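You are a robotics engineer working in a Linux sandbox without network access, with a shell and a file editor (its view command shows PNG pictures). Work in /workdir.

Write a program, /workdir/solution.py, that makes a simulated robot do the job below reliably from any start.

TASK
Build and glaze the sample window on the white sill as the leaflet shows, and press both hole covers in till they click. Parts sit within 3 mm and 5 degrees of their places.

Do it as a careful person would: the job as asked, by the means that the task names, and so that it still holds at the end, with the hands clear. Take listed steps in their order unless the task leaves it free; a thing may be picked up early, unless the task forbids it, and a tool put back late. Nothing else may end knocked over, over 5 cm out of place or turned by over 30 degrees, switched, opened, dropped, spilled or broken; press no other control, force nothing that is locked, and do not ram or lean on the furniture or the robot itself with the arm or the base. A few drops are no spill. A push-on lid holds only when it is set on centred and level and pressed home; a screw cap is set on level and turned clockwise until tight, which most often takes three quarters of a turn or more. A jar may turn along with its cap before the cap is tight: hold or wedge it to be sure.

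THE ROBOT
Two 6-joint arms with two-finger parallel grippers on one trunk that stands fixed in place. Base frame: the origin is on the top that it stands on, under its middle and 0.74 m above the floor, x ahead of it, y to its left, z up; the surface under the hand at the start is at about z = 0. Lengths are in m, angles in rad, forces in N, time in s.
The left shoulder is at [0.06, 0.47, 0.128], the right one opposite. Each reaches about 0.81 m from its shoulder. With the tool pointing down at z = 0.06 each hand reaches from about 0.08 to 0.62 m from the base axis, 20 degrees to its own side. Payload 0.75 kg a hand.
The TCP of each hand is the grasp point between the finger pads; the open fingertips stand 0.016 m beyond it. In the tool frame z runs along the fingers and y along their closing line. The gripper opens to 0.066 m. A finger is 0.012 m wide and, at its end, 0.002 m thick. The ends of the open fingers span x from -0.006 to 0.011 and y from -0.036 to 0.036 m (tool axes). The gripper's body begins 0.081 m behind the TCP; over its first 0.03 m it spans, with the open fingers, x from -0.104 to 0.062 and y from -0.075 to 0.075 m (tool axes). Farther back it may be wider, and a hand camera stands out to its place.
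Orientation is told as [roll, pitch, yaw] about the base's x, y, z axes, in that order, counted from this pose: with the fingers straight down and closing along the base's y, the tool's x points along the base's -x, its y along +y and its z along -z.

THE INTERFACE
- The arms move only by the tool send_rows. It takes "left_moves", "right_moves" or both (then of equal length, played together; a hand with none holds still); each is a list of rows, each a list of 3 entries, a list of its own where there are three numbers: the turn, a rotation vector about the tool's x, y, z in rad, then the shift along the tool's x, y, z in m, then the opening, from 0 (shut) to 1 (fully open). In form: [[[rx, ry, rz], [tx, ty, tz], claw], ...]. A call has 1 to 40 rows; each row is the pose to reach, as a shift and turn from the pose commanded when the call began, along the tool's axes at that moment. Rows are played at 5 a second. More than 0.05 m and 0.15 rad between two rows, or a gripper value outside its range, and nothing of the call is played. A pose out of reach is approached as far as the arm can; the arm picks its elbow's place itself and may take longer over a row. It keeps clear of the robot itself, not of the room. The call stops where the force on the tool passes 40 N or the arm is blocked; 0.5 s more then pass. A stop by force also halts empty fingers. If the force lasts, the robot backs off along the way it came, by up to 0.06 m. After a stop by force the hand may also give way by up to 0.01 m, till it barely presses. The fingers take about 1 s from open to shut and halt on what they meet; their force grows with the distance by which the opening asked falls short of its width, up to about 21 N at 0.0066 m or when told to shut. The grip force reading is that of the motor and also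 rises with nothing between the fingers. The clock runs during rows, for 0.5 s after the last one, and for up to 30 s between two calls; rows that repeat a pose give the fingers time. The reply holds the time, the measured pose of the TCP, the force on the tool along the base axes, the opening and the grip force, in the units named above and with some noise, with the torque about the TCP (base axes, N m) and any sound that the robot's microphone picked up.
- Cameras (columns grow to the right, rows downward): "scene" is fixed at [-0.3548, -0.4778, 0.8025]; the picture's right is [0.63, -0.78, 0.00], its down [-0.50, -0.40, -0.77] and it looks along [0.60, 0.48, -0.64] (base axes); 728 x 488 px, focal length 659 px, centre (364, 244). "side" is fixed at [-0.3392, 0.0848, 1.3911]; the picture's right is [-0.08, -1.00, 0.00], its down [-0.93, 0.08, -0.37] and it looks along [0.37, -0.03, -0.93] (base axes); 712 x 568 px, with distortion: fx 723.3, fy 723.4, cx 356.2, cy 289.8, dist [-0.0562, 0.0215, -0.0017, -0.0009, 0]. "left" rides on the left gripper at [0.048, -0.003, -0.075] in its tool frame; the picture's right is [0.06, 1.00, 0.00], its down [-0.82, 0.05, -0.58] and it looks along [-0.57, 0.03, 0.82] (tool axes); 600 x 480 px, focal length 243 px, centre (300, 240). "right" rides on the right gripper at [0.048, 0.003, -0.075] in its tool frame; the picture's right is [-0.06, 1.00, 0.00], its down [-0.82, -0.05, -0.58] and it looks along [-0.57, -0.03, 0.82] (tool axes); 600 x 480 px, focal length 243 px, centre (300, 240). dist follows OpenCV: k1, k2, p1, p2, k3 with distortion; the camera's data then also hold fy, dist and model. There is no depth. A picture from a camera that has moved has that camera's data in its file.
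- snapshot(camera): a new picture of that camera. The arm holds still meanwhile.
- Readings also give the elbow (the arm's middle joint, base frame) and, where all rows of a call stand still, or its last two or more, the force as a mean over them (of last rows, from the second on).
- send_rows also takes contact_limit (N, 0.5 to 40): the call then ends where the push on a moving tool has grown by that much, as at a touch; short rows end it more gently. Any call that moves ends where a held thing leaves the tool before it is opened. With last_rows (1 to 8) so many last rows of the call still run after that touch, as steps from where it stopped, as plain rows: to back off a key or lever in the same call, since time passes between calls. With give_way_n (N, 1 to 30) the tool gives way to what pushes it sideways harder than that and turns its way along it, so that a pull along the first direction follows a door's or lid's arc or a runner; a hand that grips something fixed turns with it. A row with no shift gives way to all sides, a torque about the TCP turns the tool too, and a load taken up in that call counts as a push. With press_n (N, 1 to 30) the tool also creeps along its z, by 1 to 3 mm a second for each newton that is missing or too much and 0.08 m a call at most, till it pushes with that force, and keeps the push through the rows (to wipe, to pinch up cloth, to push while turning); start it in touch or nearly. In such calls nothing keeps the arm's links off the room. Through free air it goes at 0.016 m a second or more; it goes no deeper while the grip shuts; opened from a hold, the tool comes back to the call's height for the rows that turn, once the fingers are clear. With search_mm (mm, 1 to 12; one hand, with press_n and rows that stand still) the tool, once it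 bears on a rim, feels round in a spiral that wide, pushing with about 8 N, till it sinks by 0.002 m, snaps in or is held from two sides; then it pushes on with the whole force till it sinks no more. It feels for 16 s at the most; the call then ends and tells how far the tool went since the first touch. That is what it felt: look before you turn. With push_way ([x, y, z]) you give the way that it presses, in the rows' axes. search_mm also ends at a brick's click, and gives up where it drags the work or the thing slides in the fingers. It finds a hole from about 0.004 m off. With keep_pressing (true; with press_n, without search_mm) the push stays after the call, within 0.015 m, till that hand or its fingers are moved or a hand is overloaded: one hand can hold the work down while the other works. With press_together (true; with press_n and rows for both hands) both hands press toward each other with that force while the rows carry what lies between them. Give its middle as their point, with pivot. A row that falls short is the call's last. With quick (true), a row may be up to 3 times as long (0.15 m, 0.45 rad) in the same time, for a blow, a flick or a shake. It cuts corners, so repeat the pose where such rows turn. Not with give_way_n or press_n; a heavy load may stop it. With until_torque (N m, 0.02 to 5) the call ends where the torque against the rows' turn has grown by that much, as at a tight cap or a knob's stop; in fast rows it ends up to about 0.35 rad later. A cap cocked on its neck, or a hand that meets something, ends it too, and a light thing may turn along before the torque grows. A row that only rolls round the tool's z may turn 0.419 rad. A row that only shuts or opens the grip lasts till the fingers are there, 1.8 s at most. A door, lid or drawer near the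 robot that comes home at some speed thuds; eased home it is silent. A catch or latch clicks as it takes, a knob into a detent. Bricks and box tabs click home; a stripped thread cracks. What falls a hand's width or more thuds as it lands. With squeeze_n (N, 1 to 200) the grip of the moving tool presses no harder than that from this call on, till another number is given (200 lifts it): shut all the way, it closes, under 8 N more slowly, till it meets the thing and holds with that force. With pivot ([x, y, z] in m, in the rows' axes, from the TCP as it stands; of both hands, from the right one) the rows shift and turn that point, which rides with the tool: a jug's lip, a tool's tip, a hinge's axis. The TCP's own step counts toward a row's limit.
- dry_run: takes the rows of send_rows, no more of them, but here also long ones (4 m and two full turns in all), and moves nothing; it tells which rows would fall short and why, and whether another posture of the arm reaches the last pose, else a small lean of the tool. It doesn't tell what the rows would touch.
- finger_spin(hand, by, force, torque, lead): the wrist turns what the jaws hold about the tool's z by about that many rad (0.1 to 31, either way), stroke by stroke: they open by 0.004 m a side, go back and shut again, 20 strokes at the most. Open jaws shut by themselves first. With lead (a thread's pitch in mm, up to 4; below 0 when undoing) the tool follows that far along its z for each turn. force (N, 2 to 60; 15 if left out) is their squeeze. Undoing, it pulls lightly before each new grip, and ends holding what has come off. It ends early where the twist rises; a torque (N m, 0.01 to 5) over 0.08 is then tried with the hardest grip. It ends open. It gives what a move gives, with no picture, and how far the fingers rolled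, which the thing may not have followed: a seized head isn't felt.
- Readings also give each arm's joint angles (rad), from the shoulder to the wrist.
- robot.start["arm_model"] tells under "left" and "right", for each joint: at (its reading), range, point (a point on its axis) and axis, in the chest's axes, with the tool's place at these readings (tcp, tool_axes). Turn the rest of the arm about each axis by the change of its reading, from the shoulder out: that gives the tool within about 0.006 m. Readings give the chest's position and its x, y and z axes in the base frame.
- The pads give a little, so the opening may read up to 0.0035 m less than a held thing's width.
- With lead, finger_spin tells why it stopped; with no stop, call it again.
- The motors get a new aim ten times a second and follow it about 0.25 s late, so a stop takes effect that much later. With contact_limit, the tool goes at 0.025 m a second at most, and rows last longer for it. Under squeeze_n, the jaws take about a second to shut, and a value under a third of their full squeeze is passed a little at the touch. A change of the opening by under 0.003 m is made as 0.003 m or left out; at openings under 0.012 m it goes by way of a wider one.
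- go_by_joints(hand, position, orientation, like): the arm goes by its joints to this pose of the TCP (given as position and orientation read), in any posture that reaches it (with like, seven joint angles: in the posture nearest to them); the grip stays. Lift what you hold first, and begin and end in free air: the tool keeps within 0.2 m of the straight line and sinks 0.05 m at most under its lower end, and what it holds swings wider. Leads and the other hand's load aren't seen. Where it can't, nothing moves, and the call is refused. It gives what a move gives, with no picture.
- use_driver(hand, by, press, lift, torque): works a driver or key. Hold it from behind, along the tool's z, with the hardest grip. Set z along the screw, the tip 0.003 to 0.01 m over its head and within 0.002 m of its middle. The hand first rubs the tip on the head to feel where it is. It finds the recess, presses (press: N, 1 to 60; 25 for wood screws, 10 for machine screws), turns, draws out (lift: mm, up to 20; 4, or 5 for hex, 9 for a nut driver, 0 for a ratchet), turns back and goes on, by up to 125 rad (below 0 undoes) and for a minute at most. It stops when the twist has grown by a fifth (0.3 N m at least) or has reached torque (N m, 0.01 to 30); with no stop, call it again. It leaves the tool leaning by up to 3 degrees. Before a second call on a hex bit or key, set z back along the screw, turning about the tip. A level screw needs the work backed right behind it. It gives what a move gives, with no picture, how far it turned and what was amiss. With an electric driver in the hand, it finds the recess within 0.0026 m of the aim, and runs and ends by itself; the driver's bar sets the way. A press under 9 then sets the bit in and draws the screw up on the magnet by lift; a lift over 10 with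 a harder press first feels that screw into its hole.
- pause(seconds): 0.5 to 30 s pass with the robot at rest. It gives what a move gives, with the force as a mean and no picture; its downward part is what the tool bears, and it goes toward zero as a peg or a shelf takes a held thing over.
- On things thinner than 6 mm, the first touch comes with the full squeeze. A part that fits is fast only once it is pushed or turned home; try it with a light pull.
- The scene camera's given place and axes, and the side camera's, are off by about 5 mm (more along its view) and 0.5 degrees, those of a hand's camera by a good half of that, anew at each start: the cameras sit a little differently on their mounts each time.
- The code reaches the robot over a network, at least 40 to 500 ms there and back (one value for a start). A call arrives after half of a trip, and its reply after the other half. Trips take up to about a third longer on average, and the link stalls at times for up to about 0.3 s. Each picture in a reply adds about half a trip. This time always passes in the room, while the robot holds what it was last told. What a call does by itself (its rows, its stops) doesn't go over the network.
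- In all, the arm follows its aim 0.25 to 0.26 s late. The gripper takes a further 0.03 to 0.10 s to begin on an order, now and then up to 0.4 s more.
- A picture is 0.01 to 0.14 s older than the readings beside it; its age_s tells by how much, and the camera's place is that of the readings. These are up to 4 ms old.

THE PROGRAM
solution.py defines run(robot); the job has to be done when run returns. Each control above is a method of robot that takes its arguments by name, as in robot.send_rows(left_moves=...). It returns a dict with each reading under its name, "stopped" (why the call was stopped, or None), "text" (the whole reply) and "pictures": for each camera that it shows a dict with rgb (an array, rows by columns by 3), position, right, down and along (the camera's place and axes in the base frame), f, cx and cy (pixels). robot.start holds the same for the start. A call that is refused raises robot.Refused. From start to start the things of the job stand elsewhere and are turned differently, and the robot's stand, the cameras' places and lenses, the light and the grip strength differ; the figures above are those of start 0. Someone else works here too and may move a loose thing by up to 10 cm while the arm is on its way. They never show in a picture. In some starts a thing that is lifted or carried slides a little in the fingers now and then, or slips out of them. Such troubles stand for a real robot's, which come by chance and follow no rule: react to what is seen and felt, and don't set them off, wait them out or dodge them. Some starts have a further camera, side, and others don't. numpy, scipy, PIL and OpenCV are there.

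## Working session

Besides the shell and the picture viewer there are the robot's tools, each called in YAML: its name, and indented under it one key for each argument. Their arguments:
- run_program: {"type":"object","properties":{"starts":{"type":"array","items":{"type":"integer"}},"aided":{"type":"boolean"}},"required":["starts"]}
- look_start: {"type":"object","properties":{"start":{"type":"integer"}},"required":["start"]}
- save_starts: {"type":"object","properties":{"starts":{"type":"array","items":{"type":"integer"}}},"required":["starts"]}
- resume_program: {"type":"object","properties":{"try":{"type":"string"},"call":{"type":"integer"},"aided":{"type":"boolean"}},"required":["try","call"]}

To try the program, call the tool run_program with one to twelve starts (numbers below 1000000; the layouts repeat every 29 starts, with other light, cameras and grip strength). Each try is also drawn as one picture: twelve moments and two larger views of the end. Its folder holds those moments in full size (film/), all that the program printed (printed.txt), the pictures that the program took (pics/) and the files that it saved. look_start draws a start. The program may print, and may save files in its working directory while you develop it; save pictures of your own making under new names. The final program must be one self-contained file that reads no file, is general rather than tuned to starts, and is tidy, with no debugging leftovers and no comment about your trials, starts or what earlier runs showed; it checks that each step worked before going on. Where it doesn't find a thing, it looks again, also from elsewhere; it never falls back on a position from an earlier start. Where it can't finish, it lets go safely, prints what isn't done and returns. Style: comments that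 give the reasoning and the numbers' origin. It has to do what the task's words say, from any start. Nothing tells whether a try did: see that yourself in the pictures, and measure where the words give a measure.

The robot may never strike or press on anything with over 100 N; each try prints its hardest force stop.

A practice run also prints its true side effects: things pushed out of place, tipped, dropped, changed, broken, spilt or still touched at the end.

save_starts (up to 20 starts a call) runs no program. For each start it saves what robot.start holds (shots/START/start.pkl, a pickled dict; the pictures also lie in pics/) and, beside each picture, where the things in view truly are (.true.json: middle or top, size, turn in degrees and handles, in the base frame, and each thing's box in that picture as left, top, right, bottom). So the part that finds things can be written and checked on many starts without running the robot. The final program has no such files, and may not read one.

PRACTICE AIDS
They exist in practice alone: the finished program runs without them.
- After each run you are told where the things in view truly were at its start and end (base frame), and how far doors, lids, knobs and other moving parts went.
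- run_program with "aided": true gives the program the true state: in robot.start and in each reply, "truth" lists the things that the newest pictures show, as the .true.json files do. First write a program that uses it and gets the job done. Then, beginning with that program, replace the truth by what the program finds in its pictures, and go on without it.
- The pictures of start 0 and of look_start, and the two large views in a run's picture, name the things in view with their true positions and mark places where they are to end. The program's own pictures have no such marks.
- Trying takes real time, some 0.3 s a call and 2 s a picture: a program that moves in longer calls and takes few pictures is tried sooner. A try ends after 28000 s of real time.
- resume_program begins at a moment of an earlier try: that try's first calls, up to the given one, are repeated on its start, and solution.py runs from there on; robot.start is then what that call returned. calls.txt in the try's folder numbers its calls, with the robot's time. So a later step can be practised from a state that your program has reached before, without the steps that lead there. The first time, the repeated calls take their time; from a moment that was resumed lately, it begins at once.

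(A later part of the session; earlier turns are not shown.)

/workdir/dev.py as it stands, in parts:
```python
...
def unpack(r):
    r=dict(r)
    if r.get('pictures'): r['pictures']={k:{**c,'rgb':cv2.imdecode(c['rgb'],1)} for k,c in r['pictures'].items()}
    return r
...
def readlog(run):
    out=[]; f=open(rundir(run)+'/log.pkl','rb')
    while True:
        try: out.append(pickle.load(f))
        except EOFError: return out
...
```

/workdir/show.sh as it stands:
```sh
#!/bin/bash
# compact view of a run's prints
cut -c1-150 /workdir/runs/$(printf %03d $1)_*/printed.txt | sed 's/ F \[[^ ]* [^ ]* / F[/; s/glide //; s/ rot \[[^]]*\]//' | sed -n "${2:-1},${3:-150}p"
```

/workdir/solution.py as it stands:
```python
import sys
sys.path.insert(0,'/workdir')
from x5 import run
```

```bash
cd /workdir; ./show.sh 21 1 175 | grep -v "fit hole cover 0.[0-4]"
```

```text
green pane left tilt 0 w 0.0055 direct
  3 fit green pane 0.87/158 [0.6 0.2 -0.2 -0.0 -0.1 0.2]
  4 l dz -21.7 miss [0.5 -0.6 -0.3] F[4.7]  
  5 l dz -13.7 miss [-0.2 -0.9 -0.8] F[4.1]  
  6 l dz -9.2 miss [-0.5 -0.5 0.3] F[3.5]  
  7 fit green pane 0.88/220 [-0.0 1.3 1.0 0.1 -0.2 -0.0]
  9 grip 0.0 -> 5.8 moved [-0.1 -0.6 -0.1] 
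  10 l dz 35.0 miss [-2.3 0.3 -2.1] F[-8.2]  
  14 fit window 0.85/310 [0.6 -0.1 -2.5 0.1 0.4 0.0]
  14 fit window 0.62/380 [-0.9 -2.0 -1.6 0.4 -0.6 0.4]
  14 fit green pane 0.68/281 [1.6 0.6 0.3 0.3 0.9 -0.1]
  14 fit green pane 0.68/281 [1.5 0.6 -4.6 0.3 0.9 -0.1]
  14 fit green pane 0.68/279 [1.4 0.7 -9.6 0.3 0.9 -0.1]
  14 fit green pane 0.44/172 [2.5 1.0 1.1 0.5 -0.7 0.4]
  14 fit green pane 0.45/185 [2.6 1.1 -0.2 0.5 -0.8 0.4]
  14 fit green pane 0.68/283 [1.7 0.6 5.3 0.3 0.9 -0.1]
   is at [  0.38  -0.64 131.57  -1.02  -1.56   0.29]
  15 l dz -17.3 miss [1.8 0.0 0.4] F[3.4]  
  17 fit window 0.84/332 [0.6 -0.0 -2.0 0.1 0.4 0.1]
  17 fit window 0.61/379 [0.6 -0.6 -1.2 -0.2 0.1 0.3]
  17 fit green pane 0.73/310 [0.8 0.1 1.3 0.0 -0.3 -0.0]
  17 fit green pane 0.73/310 [0.7 0.1 -3.6 0.0 -0.3 -0.0]
  17 fit green pane 0.65/276 [2.3 0.1 -7.8 0.0 -1.6 -0.0]
  17 fit green pane 0.49/210 [2.3 0.5 -2.2 0.2 -1.4 0.0]
  17 fit green pane 0.46/191 [2.6 0.6 -2.7 0.2 -1.5 0.1]
  17 fit green pane 0.73/310 [0.8 0.1 6.3 0.0 -0.3 -0.0]
   is at [  1.8   -0.28 112.84   0.33  -0.42   0.28]
  18 l dz -6.5 miss [1.1 0.6 -1.0] F[3.0]  
  19 l dz -11.0 miss [0.1 -0.1 0.5] F[2.3]  
  21 fit window 0.83/339 [0.6 0.9 -2.0 -0.3 0.3 0.1]
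  21 fit window 0.62/368 [0.4 -0.4 -0.4 -0.5 0.3 0.1]
  21 fit green pane 0.73/324 [-0.9 0.0 0.5 -0.0 0.1 -0.0]
  21 fit green pane 0.73/320 [-0.9 0.0 -4.5 -0.0 0.1 -0.0]
  21 fit green pane 0.59/256 [2.1 0.2 -5.7 0.0 -3.5 0.1]
  21 fit green pane 0.56/238 [0.7 0.4 -5.3 0.1 -1.2 0.1]
  21 fit green pane 0.51/217 [1.2 0.4 -9.2 0.1 -2.2 0.1]
  21 fit green pane 0.72/319 [-0.7 0.0 5.5 -0.0 0.0 -0.0]
   is at [-0.1   0.5  94.29  0.48  0.15  0.22]
  22 l dz -78.3 miss [-0.1 -1.4 0.8] F[2.1]  
  24 fit window 0.80/390 [-0.1 -0.6 0.3 0.2 -0.1 0.1]
  24 fit window 0.60/277 [0.8 -0.5 -0.8 -0.3 0.5 0.2]
  24 fit green pane 0.79/289 [0.2 -0.0 -1.1 -0.1 -0.5 0.1]
   is at [-0.14 -0.21 15.64 -0.15  0.65  0.28]
  25 l dz -17.6 miss [1.2 -0.7 1.3] F[4.1]  
  27 fit window 0.78/403 [-0.0 -0.9 0.5 0.2 -0.1 0.1]
  27 fit window 0.60/280 [0.7 -0.4 -0.3 -0.6 0.7 -0.0]
  27 fit green pane 0.69/205 [-0.0 -0.1 -1.1 -0.1 -1.2 0.1]
  27 fit green pane 0.72/213 [0.0 -0.0 -5.5 -0.0 -0.4 0.0]
  27 fit green pane 0.63/158 [0.6 0.1 -6.7 -0.7 -5.0 0.2]
  27 fit green pane 0.38/86 [0.0 0.0 -2.2 0.1 -2.5 0.8]
  27 fit green pane 0.37/80 [-0.1 0.0 -2.7 -0.0 2.4 0.8]
  27 fit green pane 0.64/191 [-0.0 -0.2 2.1 -0.2 -0.2 0.0]
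   is at [ 1.03  0.19 -0.33  0.31  0.07  0.42]
  29 grip 18.8 -> 18.7 moved [-0.1 0.0 0.3] 
  30 l dz 45.0 miss [0.1 -0.9 2.8] F[-6.6]  
  truth [0.292, 0.157, 0.092] yaw -90.0 tilt 0 [0.043, 0.141]
blue pane left tilt 15 w 0.0055 direct
  34 fit blue pane 0.88/172 [0.8 0.7 -0.5 0.1 -0.3 0.2]
  35 l dz -18.4 miss [0.6 -0.4 0.1] F[5.3]  
  36 l dz -13.6 miss [-0.7 -0.2 0.3] F[5.4]  
  37 l dz -10.0 miss [-0.9 -0.2 -0.2] F[4.4]  
  38 fit blue pane 0.83/224 [-0.7 -1.2 1.9 0.2 0.9 -0.2]
  40 grip 0.0 -> 5.8 moved [0.3 -0.4 -0.5] 
  41 l dz 35.0 miss [-1.4 1.0 -2.3] F[-8.5]  
  45 fit window 0.85/359 [0.0 0.5 -0.4 0.0 0.2 0.0]
  45 fit window 0.60/578 [0.6 -0.5 -0.9 -0.2 0.1 0.0]
  45 fit blue pane 0.78/302 [0.0 0.8 -1.4 -0.5 0.3 -0.4]
   is at [ -0.13   1.03 132.7   -0.37  -0.62   0.76]
  46 l dz -18.4 miss [1.7 -0.7 -2.2] F[6.7]  
  48 fit window 0.83/410 [-0.2 0.6 -0.3 0.0 0.2 0.0]
  48 fit window 0.60/580 [1.0 -0.5 -1.2 -0.2 0.2 0.1]
  48 fit blue pane 0.77/302 [-0.1 -0.0 -0.6 -0.0 0.2 -0.0]
   is at [  1.91  -0.8  112.6   -0.04   0.06   0.34]
  49 l dz -6.3 miss [0.9 -0.3 -0.9] F[6.3]  
  50 l dz -11.1 miss [0.9 -0.5 8.2] F[7.3]  
  52 fit window 0.82/438 [0.1 0.5 -0.4 0.0 0.1 0.1]
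  52 fit window 0.61/580 [1.1 -0.6 -1.4 -0.2 0.1 0.1]
  52 fit blue pane 0.78/323 [1.0 0.1 1.6 0.1 -1.0 0.0]
   is at [  0.62  -0.39 101.35   0.15  -0.37   0.01]
  53 l dz 25.0 miss [-0.4 0.6 1.4] F[-12.0]  
  54 l dz -13.4 miss [-0.5 -0.7 -0.4] F[5.2]  
  56 fit window 0.81/426 [-0.2 0.5 -0.7 0.1 0.1 0.1]
  56 fit window 0.61/598 [1.2 -0.4 -1.2 -0.2 0.1 0.1]
  56 fit blue pane 0.76/295 [-0.9 -0.0 -0.9 -0.0 1.1 -0.1]
   is at [ -0.33  -1.21 114.92  -1.06   0.11  -0.13]
  57 l dz -8.6 miss [0.2 -0.7 1.5] F[3.0]  
  58 l dz -13.5 miss [0.1 -0.8 -1.8] F[4.3]  
  60 fit window 0.70/401 [1.7 0.5 -0.4 0.1 1.1 0.3]
  60 fit window 0.57/536 [0.7 0.5 0.0 -0.6 0.5 -0.2]
  60 fit blue pane 0.75/299 [1.8 0.0 1.9 0.1 -1.8 0.2]
  60 fit blue pane 0.74/296 [3.1 0.1 -2.8 0.1 -1.7 0.2]
  60 fit blue pane 0.74/297 [3.1 0.1 -6.7 0.1 -0.5 0.1]
  60 fit blue pane 0.64/225 [-0.4 0.7 5.6 0.0 -0.2 0.1]
  60 fit blue pane 0.64/226 [0.8 0.7 0.8 0.0 -0.2 0.1]
  60 fit blue pane 0.75/309 [-0.1 -0.1 4.5 -0.0 -0.3 0.0]
   is at [-0.01 -1.44 92.79  0.27 -0.89 -0.47]
  61 l dz -76.8 miss [-1.7 -1.0 3.3] F[0.4]  
  63 fit window 0.71/458 [0.5 0.4 0.3 0.0 0.4 0.1]
  63 fit window 0.65/466 [1.3 -0.6 -1.1 -0.1 0.1 0.2]
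  63 fit blue pane 0.74/275 [-0.2 -0.0 -0.1 -0.1 0.4 0.1]
  63 fit blue pane 0.71/235 [1.1 0.5 -3.3 -1.7 -0.3 -0.3]
  63 fit blue pane 0.64/207 [1.2 0.1 -2.9 1.5 -5.0 0.8]
  63 fit blue pane 0.52/161 [0.7 0.5 -2.7 -0.1 -0.7 0.3]
  63 fit blue pane 0.49/121 [-0.2 0.7 -0.5 -0.2 3.8 0.3]
  63 fit blue pane 0.64/219 [-1.3 -0.1 2.0 -0.3 0.4 -0.1]
   is at [-1.74 -1.18 18.73 -0.64  0.8   0.22]
  64 l dz -20.7 miss [-0.8 -2.5 4.4] F[10.1]  
  66 fit window 0.68/423 [0.3 0.9 -0.3 -0.2 0.3 0.3]
  66 fit window 0.64/418 [0.7 -0.5 -0.8 -0.2 -0.0 0.1]
  66 fit blue pane 0.72/211 [3.6 0.1 -0.7 -1.5 1.3 -0.5]
  66 fit blue pane 0.74/214 [0.8 -0.3 -2.7 0.4 -0.8 -0.1]
  66 fit blue pane 0.55/133 [0.0 0.2 -0.4 0.1 -1.9 0.2]
  66 fit blue pane 0.54/130 [1.1 0.3 -4.2 -0.1 -0.7 0.2]
  66 fit blue pane 0.42/97 [-0.4 0.5 0.2 -0.3 -3.2 0.3]
  66 fit blue pane 0.72/214 [2.1 0.2 3.6 -1.6 1.7 -0.6]
   is at [ 0.13 -1.62  0.75  0.26 -0.24 -0.09]
  68 grip 18.8 -> 18.7 moved [-0.1 -0.2 0.1] 
  69 l dz 43.4 miss [0.0 -0.6 3.8] F[-6.1]  
  truth [0.292, -0.02, 0.092] yaw -90.0 tilt 0 [0.043, 0.141]
head rail left tilt -0 w 0.036000000000000004 direct
  73 fit head rail 0.96/250 [-0.4 0.1 -0.1 0.0 -0.0 -0.0]
  74 l dz -29.0 miss [-0.3 0.4 0.7] F[4.0]  
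  75 l dz -14.7 miss [0.4 0.4 0.4] F[4.2]  
  76 l dz -10.4 miss [0.8 0.7 0.0] F[4.8]  
  77 fit head rail 0.97/315 [0.0 -1.0 -0.1 0.1 -0.0 0.0]
  79 grip 0.0 -> 35.7 moved [0.1 0.8 0.0] 
  80 l dz 15.0 miss [-0.4 2.1 -4.2] F[-10.3]  
  84 fit window 0.00/0 [0.0 0.0 0.0 0.0 0.0 0.0]
  84 fit window 0.67/489 [1.8 -1.6 -1.3 -0.0 0.3 0.5]
  84 fit head rail 0.80/505 [-1.6 0.6 -0.1 1.8 0.1 -0.0]
   is at [-1.2   2.22 44.01 -0.53 -1.56 -0.29]
  85 l dz -16.0 miss [-0.3 -0.7 1.1] F[2.3]  
  87 fit window 0.00/0 [0.0 0.0 0.0 0.0 0.0 0.0]
  87 fit window 0.70/484 [1.9 -1.7 -1.7 0.0 0.2 0.6]
  87 fit head rail 0.80/559 [-0.5 0.1 0.6 -0.1 -0.1 -0.0]
   is at [-0.44 -0.23 28.52 -0.16 -0.25 -0.24]
  88 l dz -8.5 miss [-0.0 0.2 -0.1] F[2.0]  
  89 l dz -11.9 miss [0.6 -0.4 0.4] F[1.9]  
  91 fit window 0.97/72 [-0.5 -0.0 -0.0 -0.0 0.0 0.0]
  91 fit window 0.66/242 [3.3 -1.1 -2.4 0.1 0.5 0.7]
  91 fit head rail 0.78/538 [-1.0 0.0 -0.2 0.2 0.2 -0.0]
   is at [ 1.25  0.5   8.68 -0.26 -0.42  0.13]
  92 l dz -10.7 miss [1.9 0.1 3.4] F[10.6]  
  94 fit window 0.96/72 [-0.6 0.4 0.2 0.1 0.0 0.0]
  94 fit window 0.66/225 [1.8 -2.4 -0.5 -0.2 1.0 0.2]
  94 fit head rail 0.76/512 [-1.5 0.3 1.0 0.2 -0.3 0.1]
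   is at [ 1.68  1.38  0.19  0.   -0.49  0.16]
  96 grip 48.7 -> 48.6 moved [0.1 0.2 0.0] 
  97 l dz 45.0 miss [0.7 -0.0 1.3] F[-5.8]  
  truth [0.291, 0.07, 0.148] yaw 90.0 tilt 0 [0.129, 0.166]
left hole cover right tilt 0 w 0.021 [ 0.15 -0.03]
  101 fit hole cover 0.65/14 [1.6 1.3 0.1 0.0 0.0 0.3]
  102 r dz -30.3 miss [-0.2 2.1 -0.3] F[4.8]  
  103 r dz -13.7 miss [0.1 0.9 -0.1] F[4.5]  
  104 r dz -9.9 miss [0.9 0.2 0.1] F[3.9]  
  105 fit hole cover 0.71/30 [-0.0 1.1 -0.1 -0.0 -0.0 0.3]
  107 grip 0.0 -> 19.7 moved [-0.2 0.0 -0.3] 
  108 r dz 15.0 miss [-0.5 0.1 -1.2] F[-6.9]  
  110 fit hole cover 0.89/24 [-1.7 -0.8 2.6 0.3 4.5 0.1]
  111 r dz -17.9 miss [2.4 0.1 0.8] F[2.6]  
  112 r dz -10.8 miss [-0.0 -0.9 -0.5] F[4.2]  
  113 r dz -8.5 miss [0.7 -0.6 -0.5] F[4.7]  
  115 grip 34.7 -> 34.7 moved [0.1 -0.6 -0.4] 
  116 r dz 44.9 miss [-0.9 -0.6 -0.8] F[-7.1]  
  117 fit hole cover 0.63/16 [0.4 -1.0 -0.4 0.0 -0.0 -0.1]
left hole cover left tilt -0 w 0.021 direct
  120 fit hole cover 0.60/17 [-0.9 -0.2 -0.1 0.0 0.0 -0.0]
  121 l dz -29.6 miss [1.7 0.8 -0.6] F[3.3]  
  122 l dz -13.4 miss [0.8 -0.4 0.1] F[4.0]  
  123 l dz -10.1 miss [0.4 0.4 -0.2] F[4.2]  
  124 fit hole cover 0.63/27 [0.7 0.5 -0.5 0.0 -0.0 -0.3]
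  126 grip 0.0 -> 19.7 moved [-0.0 -0.3 -0.5] 
  127 l dz 15.0 miss [-0.3 -0.7 0.2] F[-6.3]  
  129 fit window 0.81/666 [-0.1 0.2 0.3 -0.2 -0.1 0.1]
  129 fit hole cover 0.86/22 [3.4 -0.0 -4.8 -0.0 -3.7 -0.0]
```

View /workdir/runs/021_start0/film.png

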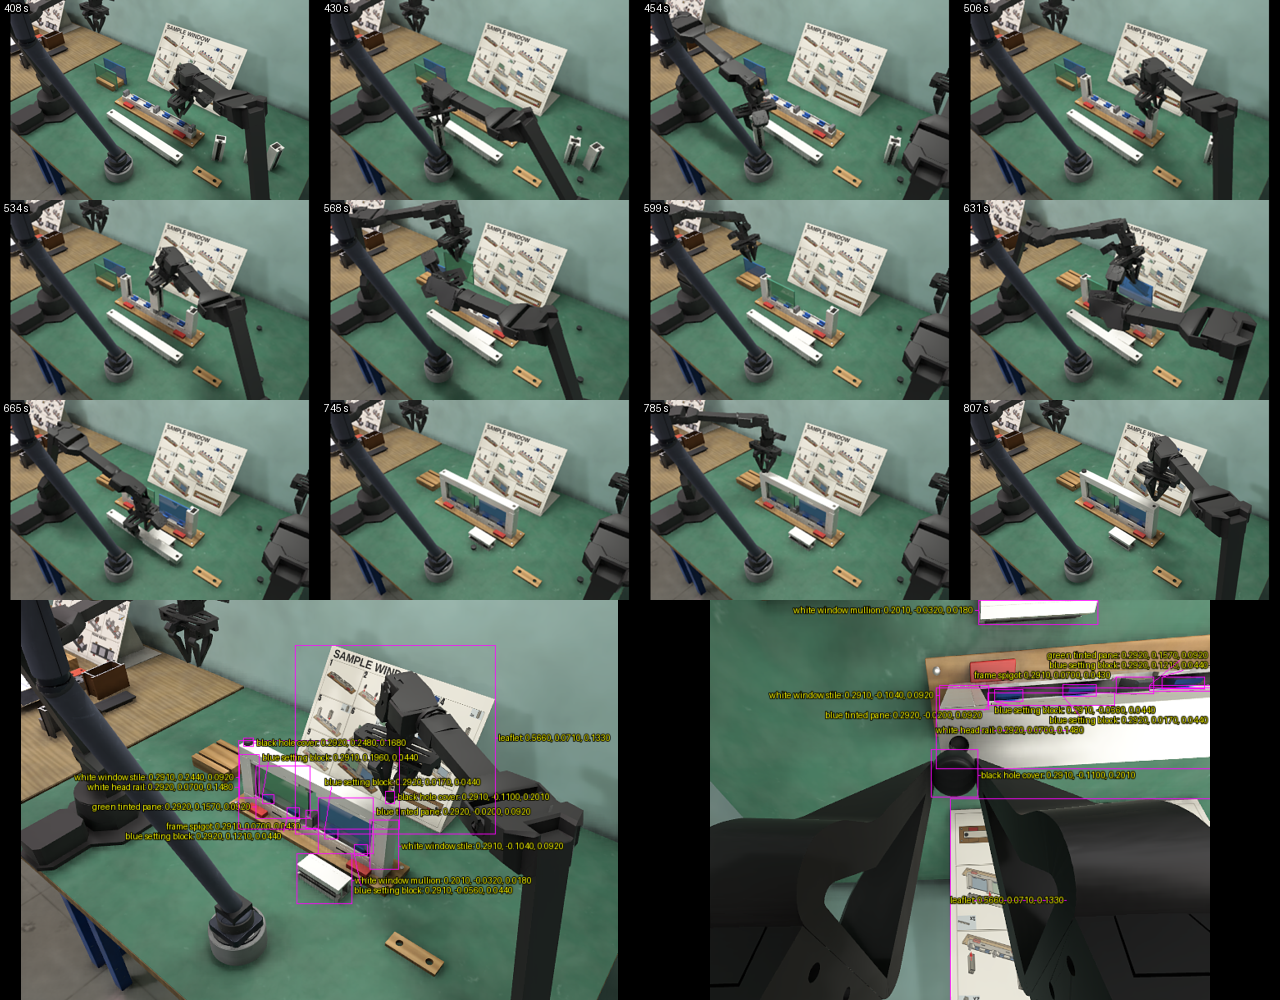

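```bash
cd /workdir; python3 - <<'E'
import dev
L=dev.readlog(21)
for n,(name,k,r) in enumerate(L[:20]):
    print(n,name,r.get('time'),r.get('heard'),[(t['centre'],t['yaw'],t['tilt']) for t in r.get('truth',[]) if 'mullion' in t['name']] if name!='send_rows' else '', r.get('right_position'))
L=dev.readlog(20)
for n in range(67,86):
    name,k,r=L[n]; print(n,name,r.get('time'),r.get('heard'),[(t['centre'],t['yaw'],t['tilt']) for t in r.get('truth',[]) if 'mullion' in t['name']] if name!='send_rows' else '', r.get('right_position'))
E
sed -n 306,326p runs/021_start0/calls.txt; ./show.sh 21 175 200
```

```text
0 start 539.5 None [([0.2, -0.032, 0.018], -1.0, 90)] [0.293, 0.0499, 0.1969]
1 send_rows 545.3 None  [0.3387, -0.4482, 0.2921]
2 send_rows 549.4 None  [0.3378, -0.4489, 0.2917]
3 snapshot None None [([0.2, -0.032, 0.018], -1.0, 90)] None
4 send_rows 551.1 None  [0.3376, -0.449, 0.2916]
5 send_rows 552.4 None  [0.3374, -0.449, 0.2915]
6 send_rows 553.4 None  [0.3373, -0.449, 0.2915]
7 snapshot None None [([0.2, -0.032, 0.018], -1.0, 90)] None
8 send_rows 554.9 None  [0.3373, -0.4491, 0.2915]
9 send_rows 556.1 None  [0.3372, -0.4491, 0.2915]
10 send_rows 557.6 None  [0.3371, -0.4492, 0.2915]
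11 send_rows 561.4 None  [0.3368, -0.4492, 0.2915]
12 send_rows 567.9 None  [0.1916, 0.0955, 0.2289]
13 snapshot None None [([0.2, -0.032, 0.018], -1.0, 90)] None
14 snapshot None None [([0.2, -0.032, 0.018], -1.0, 90)] None
15 send_rows 570.5 None  [0.1916, 0.0953, 0.228]
16 snapshot None None [([0.2, -0.032, 0.018], -1.0, 90)] None
17 snapshot None None [([0.2, -0.032, 0.018], -1.0, 90)] None
18 send_rows 573.1 None  [0.1916, 0.0953, 0.2274]
19 send_rows 574.3 None  [0.1916, 0.0952, 0.2272]
67 snapshot None None [([0.334, -0.336, 0.052], 20.0, 0)] None
68 send_rows 517.4 None  [0.3382, -0.3342, 0.0947]
69 send_rows 518.6 None  [0.3382, -0.3341, 0.0948]
70 send_rows 519.9 None  [0.3383, -0.3338, 0.1093]
71 send_rows 526.5 None  [0.2927, 0.058, 0.1816]
72 send_rows 527.7 None  [0.294, 0.0604, 0.1703]
73 snapshot None None [([0.292, 0.07, 0.114], -90.0, 1)] None
74 send_rows 529.5 None  [0.2926, 0.0597, 0.1609]
75 send_rows 531.0 None  [0.2927, 0.0593, 0.1489]
76 send_rows 532.2 None  [0.2927, 0.0592, 0.1481]
77 send_rows 534.1 None  [0.2935, 0.0618, 0.1479]
78 snapshot None None [([0.292, 0.072, 0.093], -90.0, 1)] None
79 send_rows 535.9 None  [0.2934, 0.0611, 0.1494]
80 send_rows 537.2 None  [0.2941, 0.0627, 0.1502]
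81 send_rows 539.2 None  [0.2936, 0.0499, 0.1948]
82 snapshot None None [([0.291, 0.069, 0.092], -90.0, 0)] None
83 send_rows 545.4 None  [0.3385, -0.4495, 0.2913]
84 send_rows 549.4 None  [0.3375, -0.45, 0.2912]
85 snapshot None None [([0.291, 0.069, 0.092], -90.0, 0)] None
306 516.2 s snapshot
307 517.4 s send_rows
308 518.6 s send_rows
309 519.9 s send_rows
310 526.5 s send_rows
311 527.7 s send_rows
312 528.0 s snapshot
313 529.3 s send_rows
314 530.8 s send_rows
315 532.0 s send_rows
316 534.0 s send_rows
317 534.4 s snapshot
318 535.8 s send_rows
319 537.1 s send_rows
320 539.1 s send_rows
321 539.5 s snapshot
322 545.3 s send_rows
323 549.4 s send_rows
324 549.7 s snapshot
325 551.1 s send_rows
326 552.4 s send_rows
  129 fit hole cover 0.86/22 [3.4 -0.0 -4.8 -0.0 -3.7 -0.0]
  129 fit hole cover 0.85/21 [3.7 -0.0 -9.5 -0.0 -4.0 -0.0]
  129 fit hole cover 0.49/14 [-1.4 0.4 -0.7 -0.4 1.2 0.0]
  129 fit hole cover 0.22/8 [-0.5 0.2 2.3 -0.3 -0.2 0.0]
  129 fit hole cover 0.28/11 [-1.2 0.1 -0.1 -0.3 -1.1 -0.0]
  129 fit hole cover 0.87/22 [3.3 -0.0 -0.1 -0.0 -3.2 -0.0]
   is at [-4.16 -2.21 41.16 -0.57 -2.75 -0.51]
  130 l dz -18.2 miss [-0.7 -0.9 -0.5] F[4.3]  
  131 fit window 0.81/583 [0.1 -0.1 0.3 -0.2 -0.1 0.1]
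  131 fit hole cover 0.96/24 [-0.2 0.0 0.2 -0.0 -1.8 0.0]
   is at [-0.36 -0.66 22.27 -0.23 -1.91  0.33]
  132 l dz -7.3 miss [-0.1 -0.4 -0.3] F[1.0]  
  133 l dz -11.7 miss [1.2 -0.5 4.0] F[15.3]  
  134 fit window 0.75/522 [2.1 -0.4 1.0 -0.0 0.7 0.0]
  134 fit hole cover 0.94/24 [-0.1 0.0 0.2 -0.0 -1.3 -0.0]
   is at [-0.39 -0.11  5.95 -0.34 -2.27 -0.09]
  135 l dz 25.0 miss [-0.3 -0.3 -0.5] F[-5.6]  
  136 l dz -7.5 miss [-0.3 0.9 0.2] F[-4.0]  
  137 fit window 0.79/510 [0.6 0.1 0.2 -0.2 0.1 0.0]
  137 fit hole cover 0.95/24 [-0.0 -0.0 -0.1 -0.0 -1.3 -0.0]
   is at [ 1.34  0.31 24.    0.41 -0.65 -0.06]
  138 l dz -9.0 miss [0.8 -0.8 0.0] F[4.5]  
  139 l dz -12.0 miss [0.5 -0.6 4.2] F[15.2]  
  140 fit window 0.65/386 [-1.4 0.2 1.5 -0.3 -0.7 0.0]
  140 fit hole cover 0.94/24 [-0.2 0.1 0.2 -0.0 -1.0 0.0]
   is at [ 2.69 -0.59  5.64 -0.28 -0.47 -0.1 ]
```

```bash
cd /workdir; python3 - <<'E'
import cv2,numpy as np
r='runs/021_start0/'
c=[cv2.resize(cv2.imread(r+f)[230:530,450:750],(500,500),interpolation=cv2.INTER_CUBIC) for f in('o105.jpg','o131.jpg','o158.jpg')]
ims=[cv2.resize(cv2.imread(r+f),(750,600),interpolation=cv2.INTER_AREA) for f in('o048.jpg','o087.jpg')]
cv2.imwrite('v/a.jpg',np.vstack([np.hstack(c),np.hstack(ims)]))
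E
```

```text
(no output)
```

View /workdir/v/a.jpg

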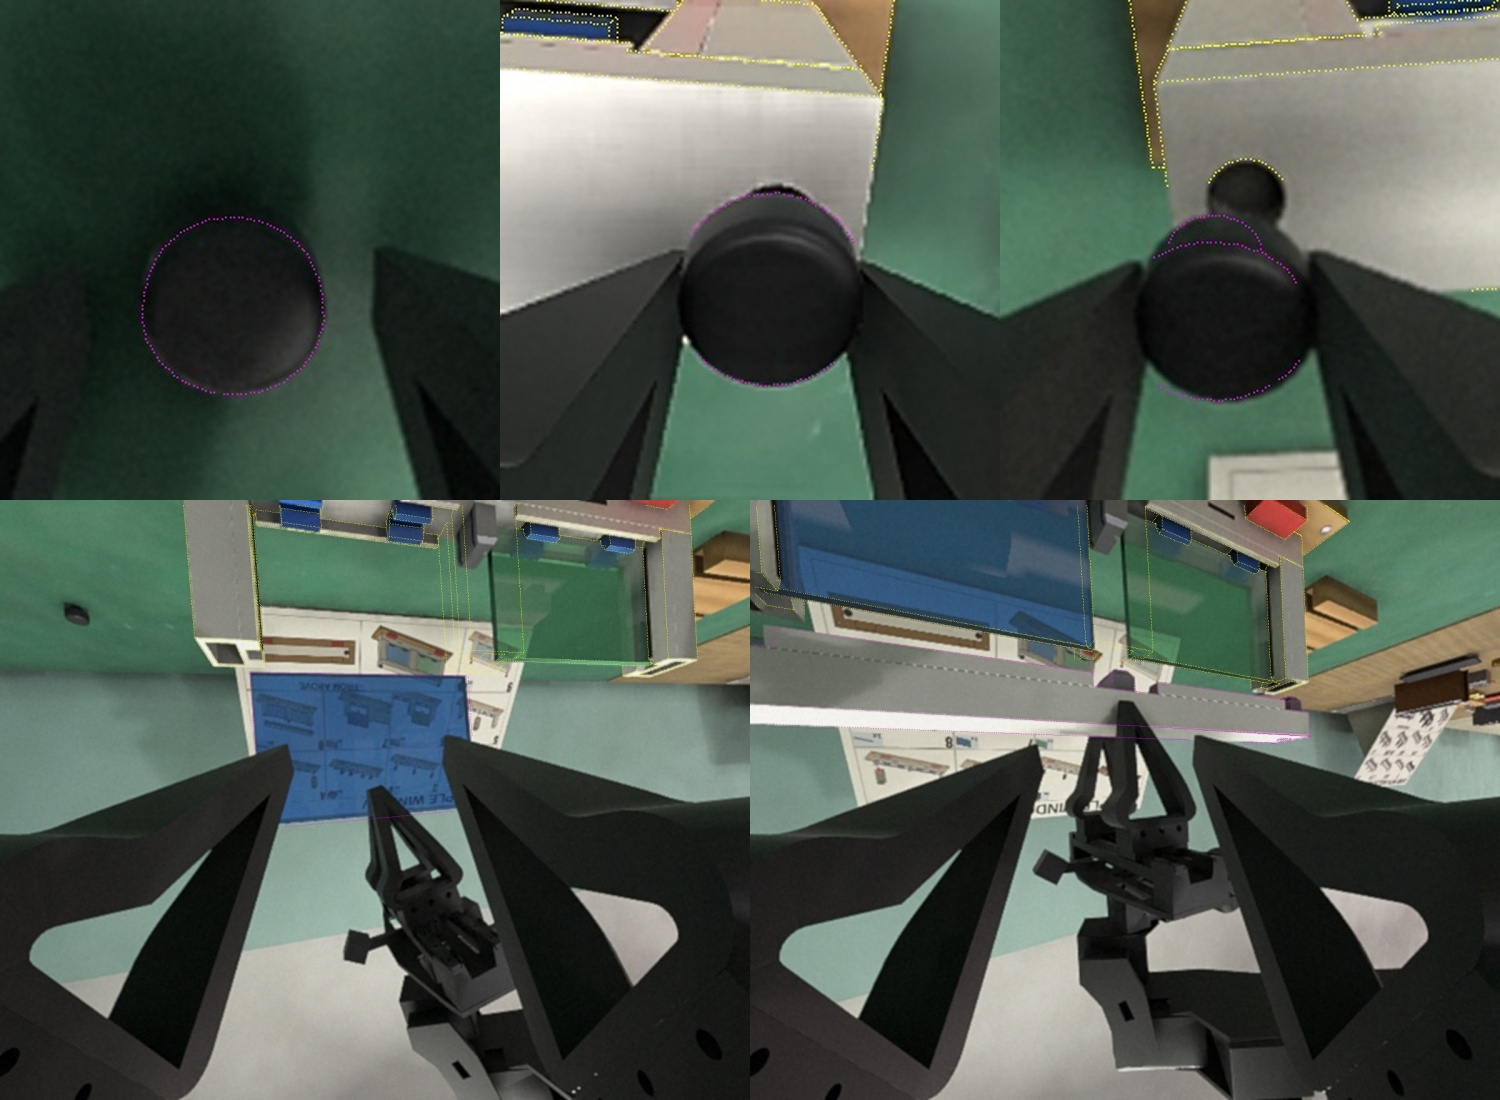

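```bash
cd /workdir; ls runs/009_start0 runs/010_start0 runs/011_start0 | tr '\n' ' '; python3 - <<'E'
import dev,cv2,numpy as np
L=dev.readlog(21)
def pic(L,n):
    r=dev.unpack(L[n][2]); return list(r['pictures'].values())[0]['rgb'][...,::-1]
g=lambda im:(255*(im/255.)**.45).astype(np.uint8)
c=[cv2.resize(g(pic(L,n)[150:250,250:350]),(500,500),interpolation=cv2.INTER_CUBIC) for n in(105,110,124,131,153,158)]
cv2.imwrite('v/a.jpg',np.vstack([np.hstack(c[:3]),np.hstack(c[3:])]))
for n in(105,110,124,129,131,134,153,158): print(n,[(t['centre'],t['yaw'],t['tilt'],t['size']) for t in L[n][2]['truth'] if 'cover' in t['name']])
for r in(9,10,11):
    print(r,[(n,k) for n,(name,k,_) in enumerate(dev.readlog(r)) if name=='snapshot'])
E
```

```text
runs/009_start0: calls.txt film film.png log.pkl o002.png o006.png o009.png o024.png pics printed.txt solution.py  runs/010_start0: calls.txt film film.png log.pkl o007.png o011.png o014.png o030.png o032.png o036.png o039.png o041.png pics printed.txt solution.py views.pkl  runs/011_start0: calls.txt film film.png log.pkl pics printed.txt solution.py views.pkl 105 [([0.502, -0.301, 0.008], 136.0, 0, [0.021, 0.021, 0.016])]
110 [([0.153, -0.026, 0.048], -150.0, 1, [0.021, 0.021, 0.016])]
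124 [([0.152, -0.03, 0.008], -150.0, 0, [0.021, 0.021, 0.016])]
129 [([0.288, 0.247, 0.202], 1.0, 1, [0.021, 0.021, 0.016])]
131 [([0.291, 0.247, 0.182], 1.0, 3, [0.021, 0.021, 0.016])]
134 [([0.293, 0.248, 0.168], 1.0, 4, [0.021, 0.021, 0.016])]
153 [([0.292, 0.248, 0.168], 2.0, 0, [0.021, 0.021, 0.016]), ([0.271, -0.403, 0.008], 27.0, 0, [0.021, 0.021, 0.016])]
158 [([0.292, 0.248, 0.168], 2.0, 0, [0.021, 0.021, 0.016]), ([0.291, -0.11, 0.201], 17.0, 1, [0.021, 0.021, 0.016])]
9 [(2, {'camera': 'right'}), (6, {'camera': 'right'}), (9, {'camera': 'right'}), (12, {'camera': 'left'}), (14, {'camera': 'left'}), (16, {'camera': 'left'}), (24, {'camera': 'right'})]
10 [(7, {'camera': 'left'}), (11, {'camera': 'left'}), (14, {'camera': 'left'}), (17, {'camera': 'right'}), (20, {'camera': 'right'}), (22, {'camera': 'right'}), (30, {'camera': 'left'}), (32, {'camera': 'left'}), (36, {'camera': 'left'}), (39, {'camera': 'left'}), (41, {'camera': 'left'}), (43, {'camera': 'right'}), (45, {'camera': 'right'})]
11 [(4, {'camera': 'right'}), (7, {'camera': 'right'}), (10, {'camera': 'right'})]
```

View /workdir/v/a.jpg

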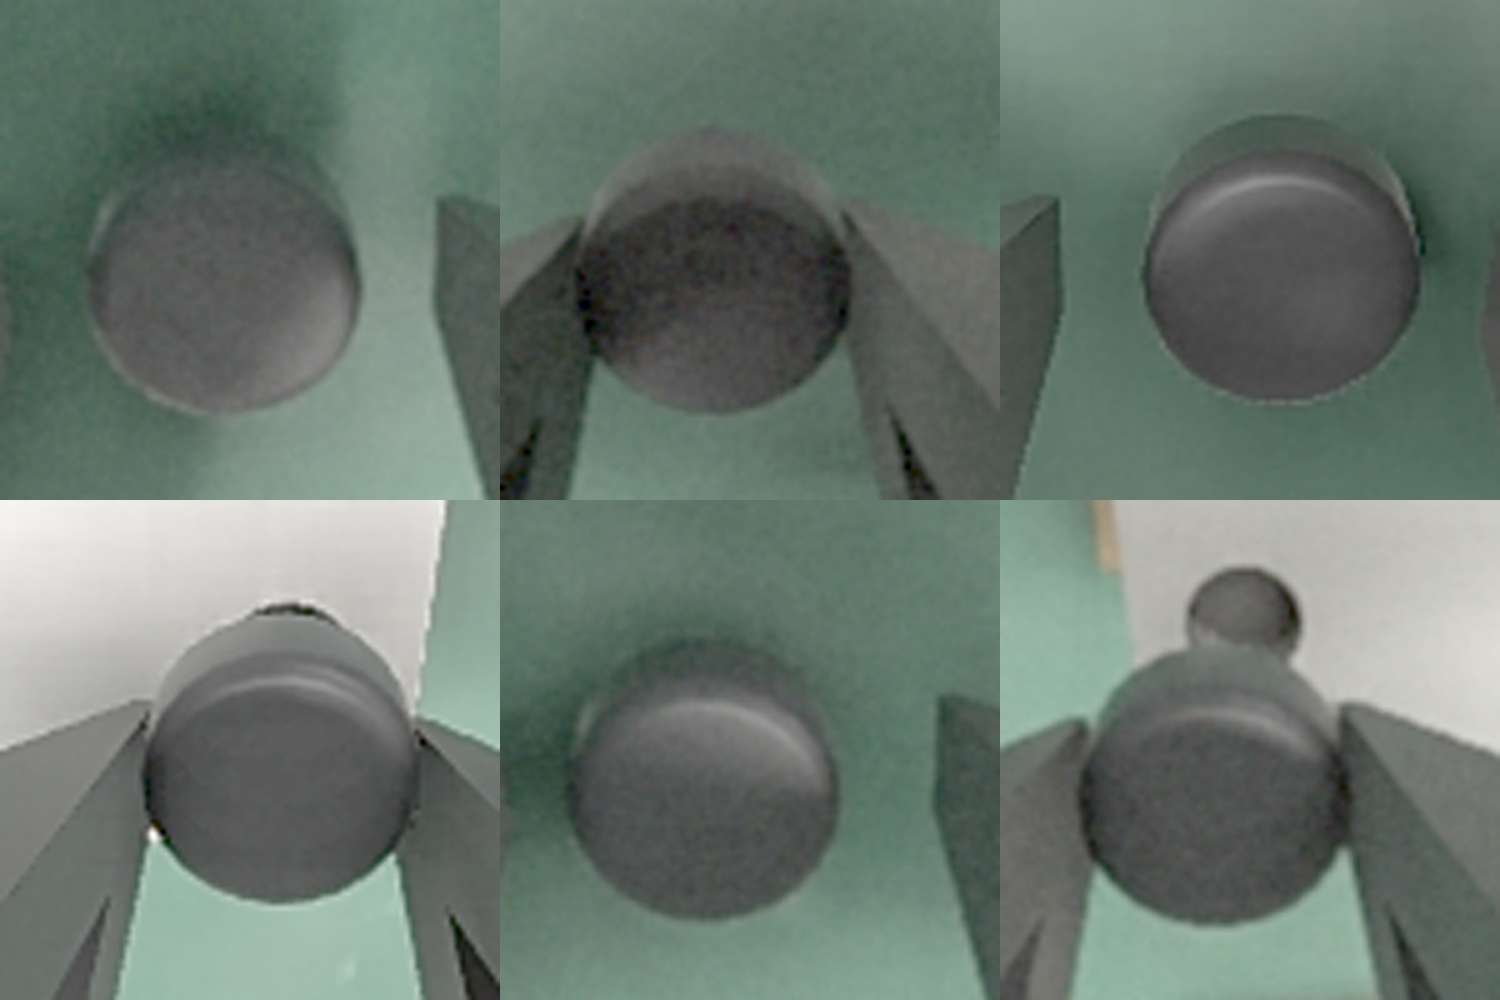

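```bash
cd /workdir; python3 - <<'E'
import dev,cv2,numpy as np
L=dev.readlog(9)
def pic(L,n):
    r=dev.unpack(L[n][2]); return list(r['pictures'].values())[0]['rgb'][...,::-1]
g=lambda im:(255*(im/255.)**.45).astype(np.uint8)
c=[cv2.resize(g(pic(L,n)[90:190,250:350]),(600,600),interpolation=cv2.INTER_CUBIC) for n in(12,14,16)]
cv2.imwrite('v/a.jpg',np.hstack(c))
E
```

```text
(no output)
```

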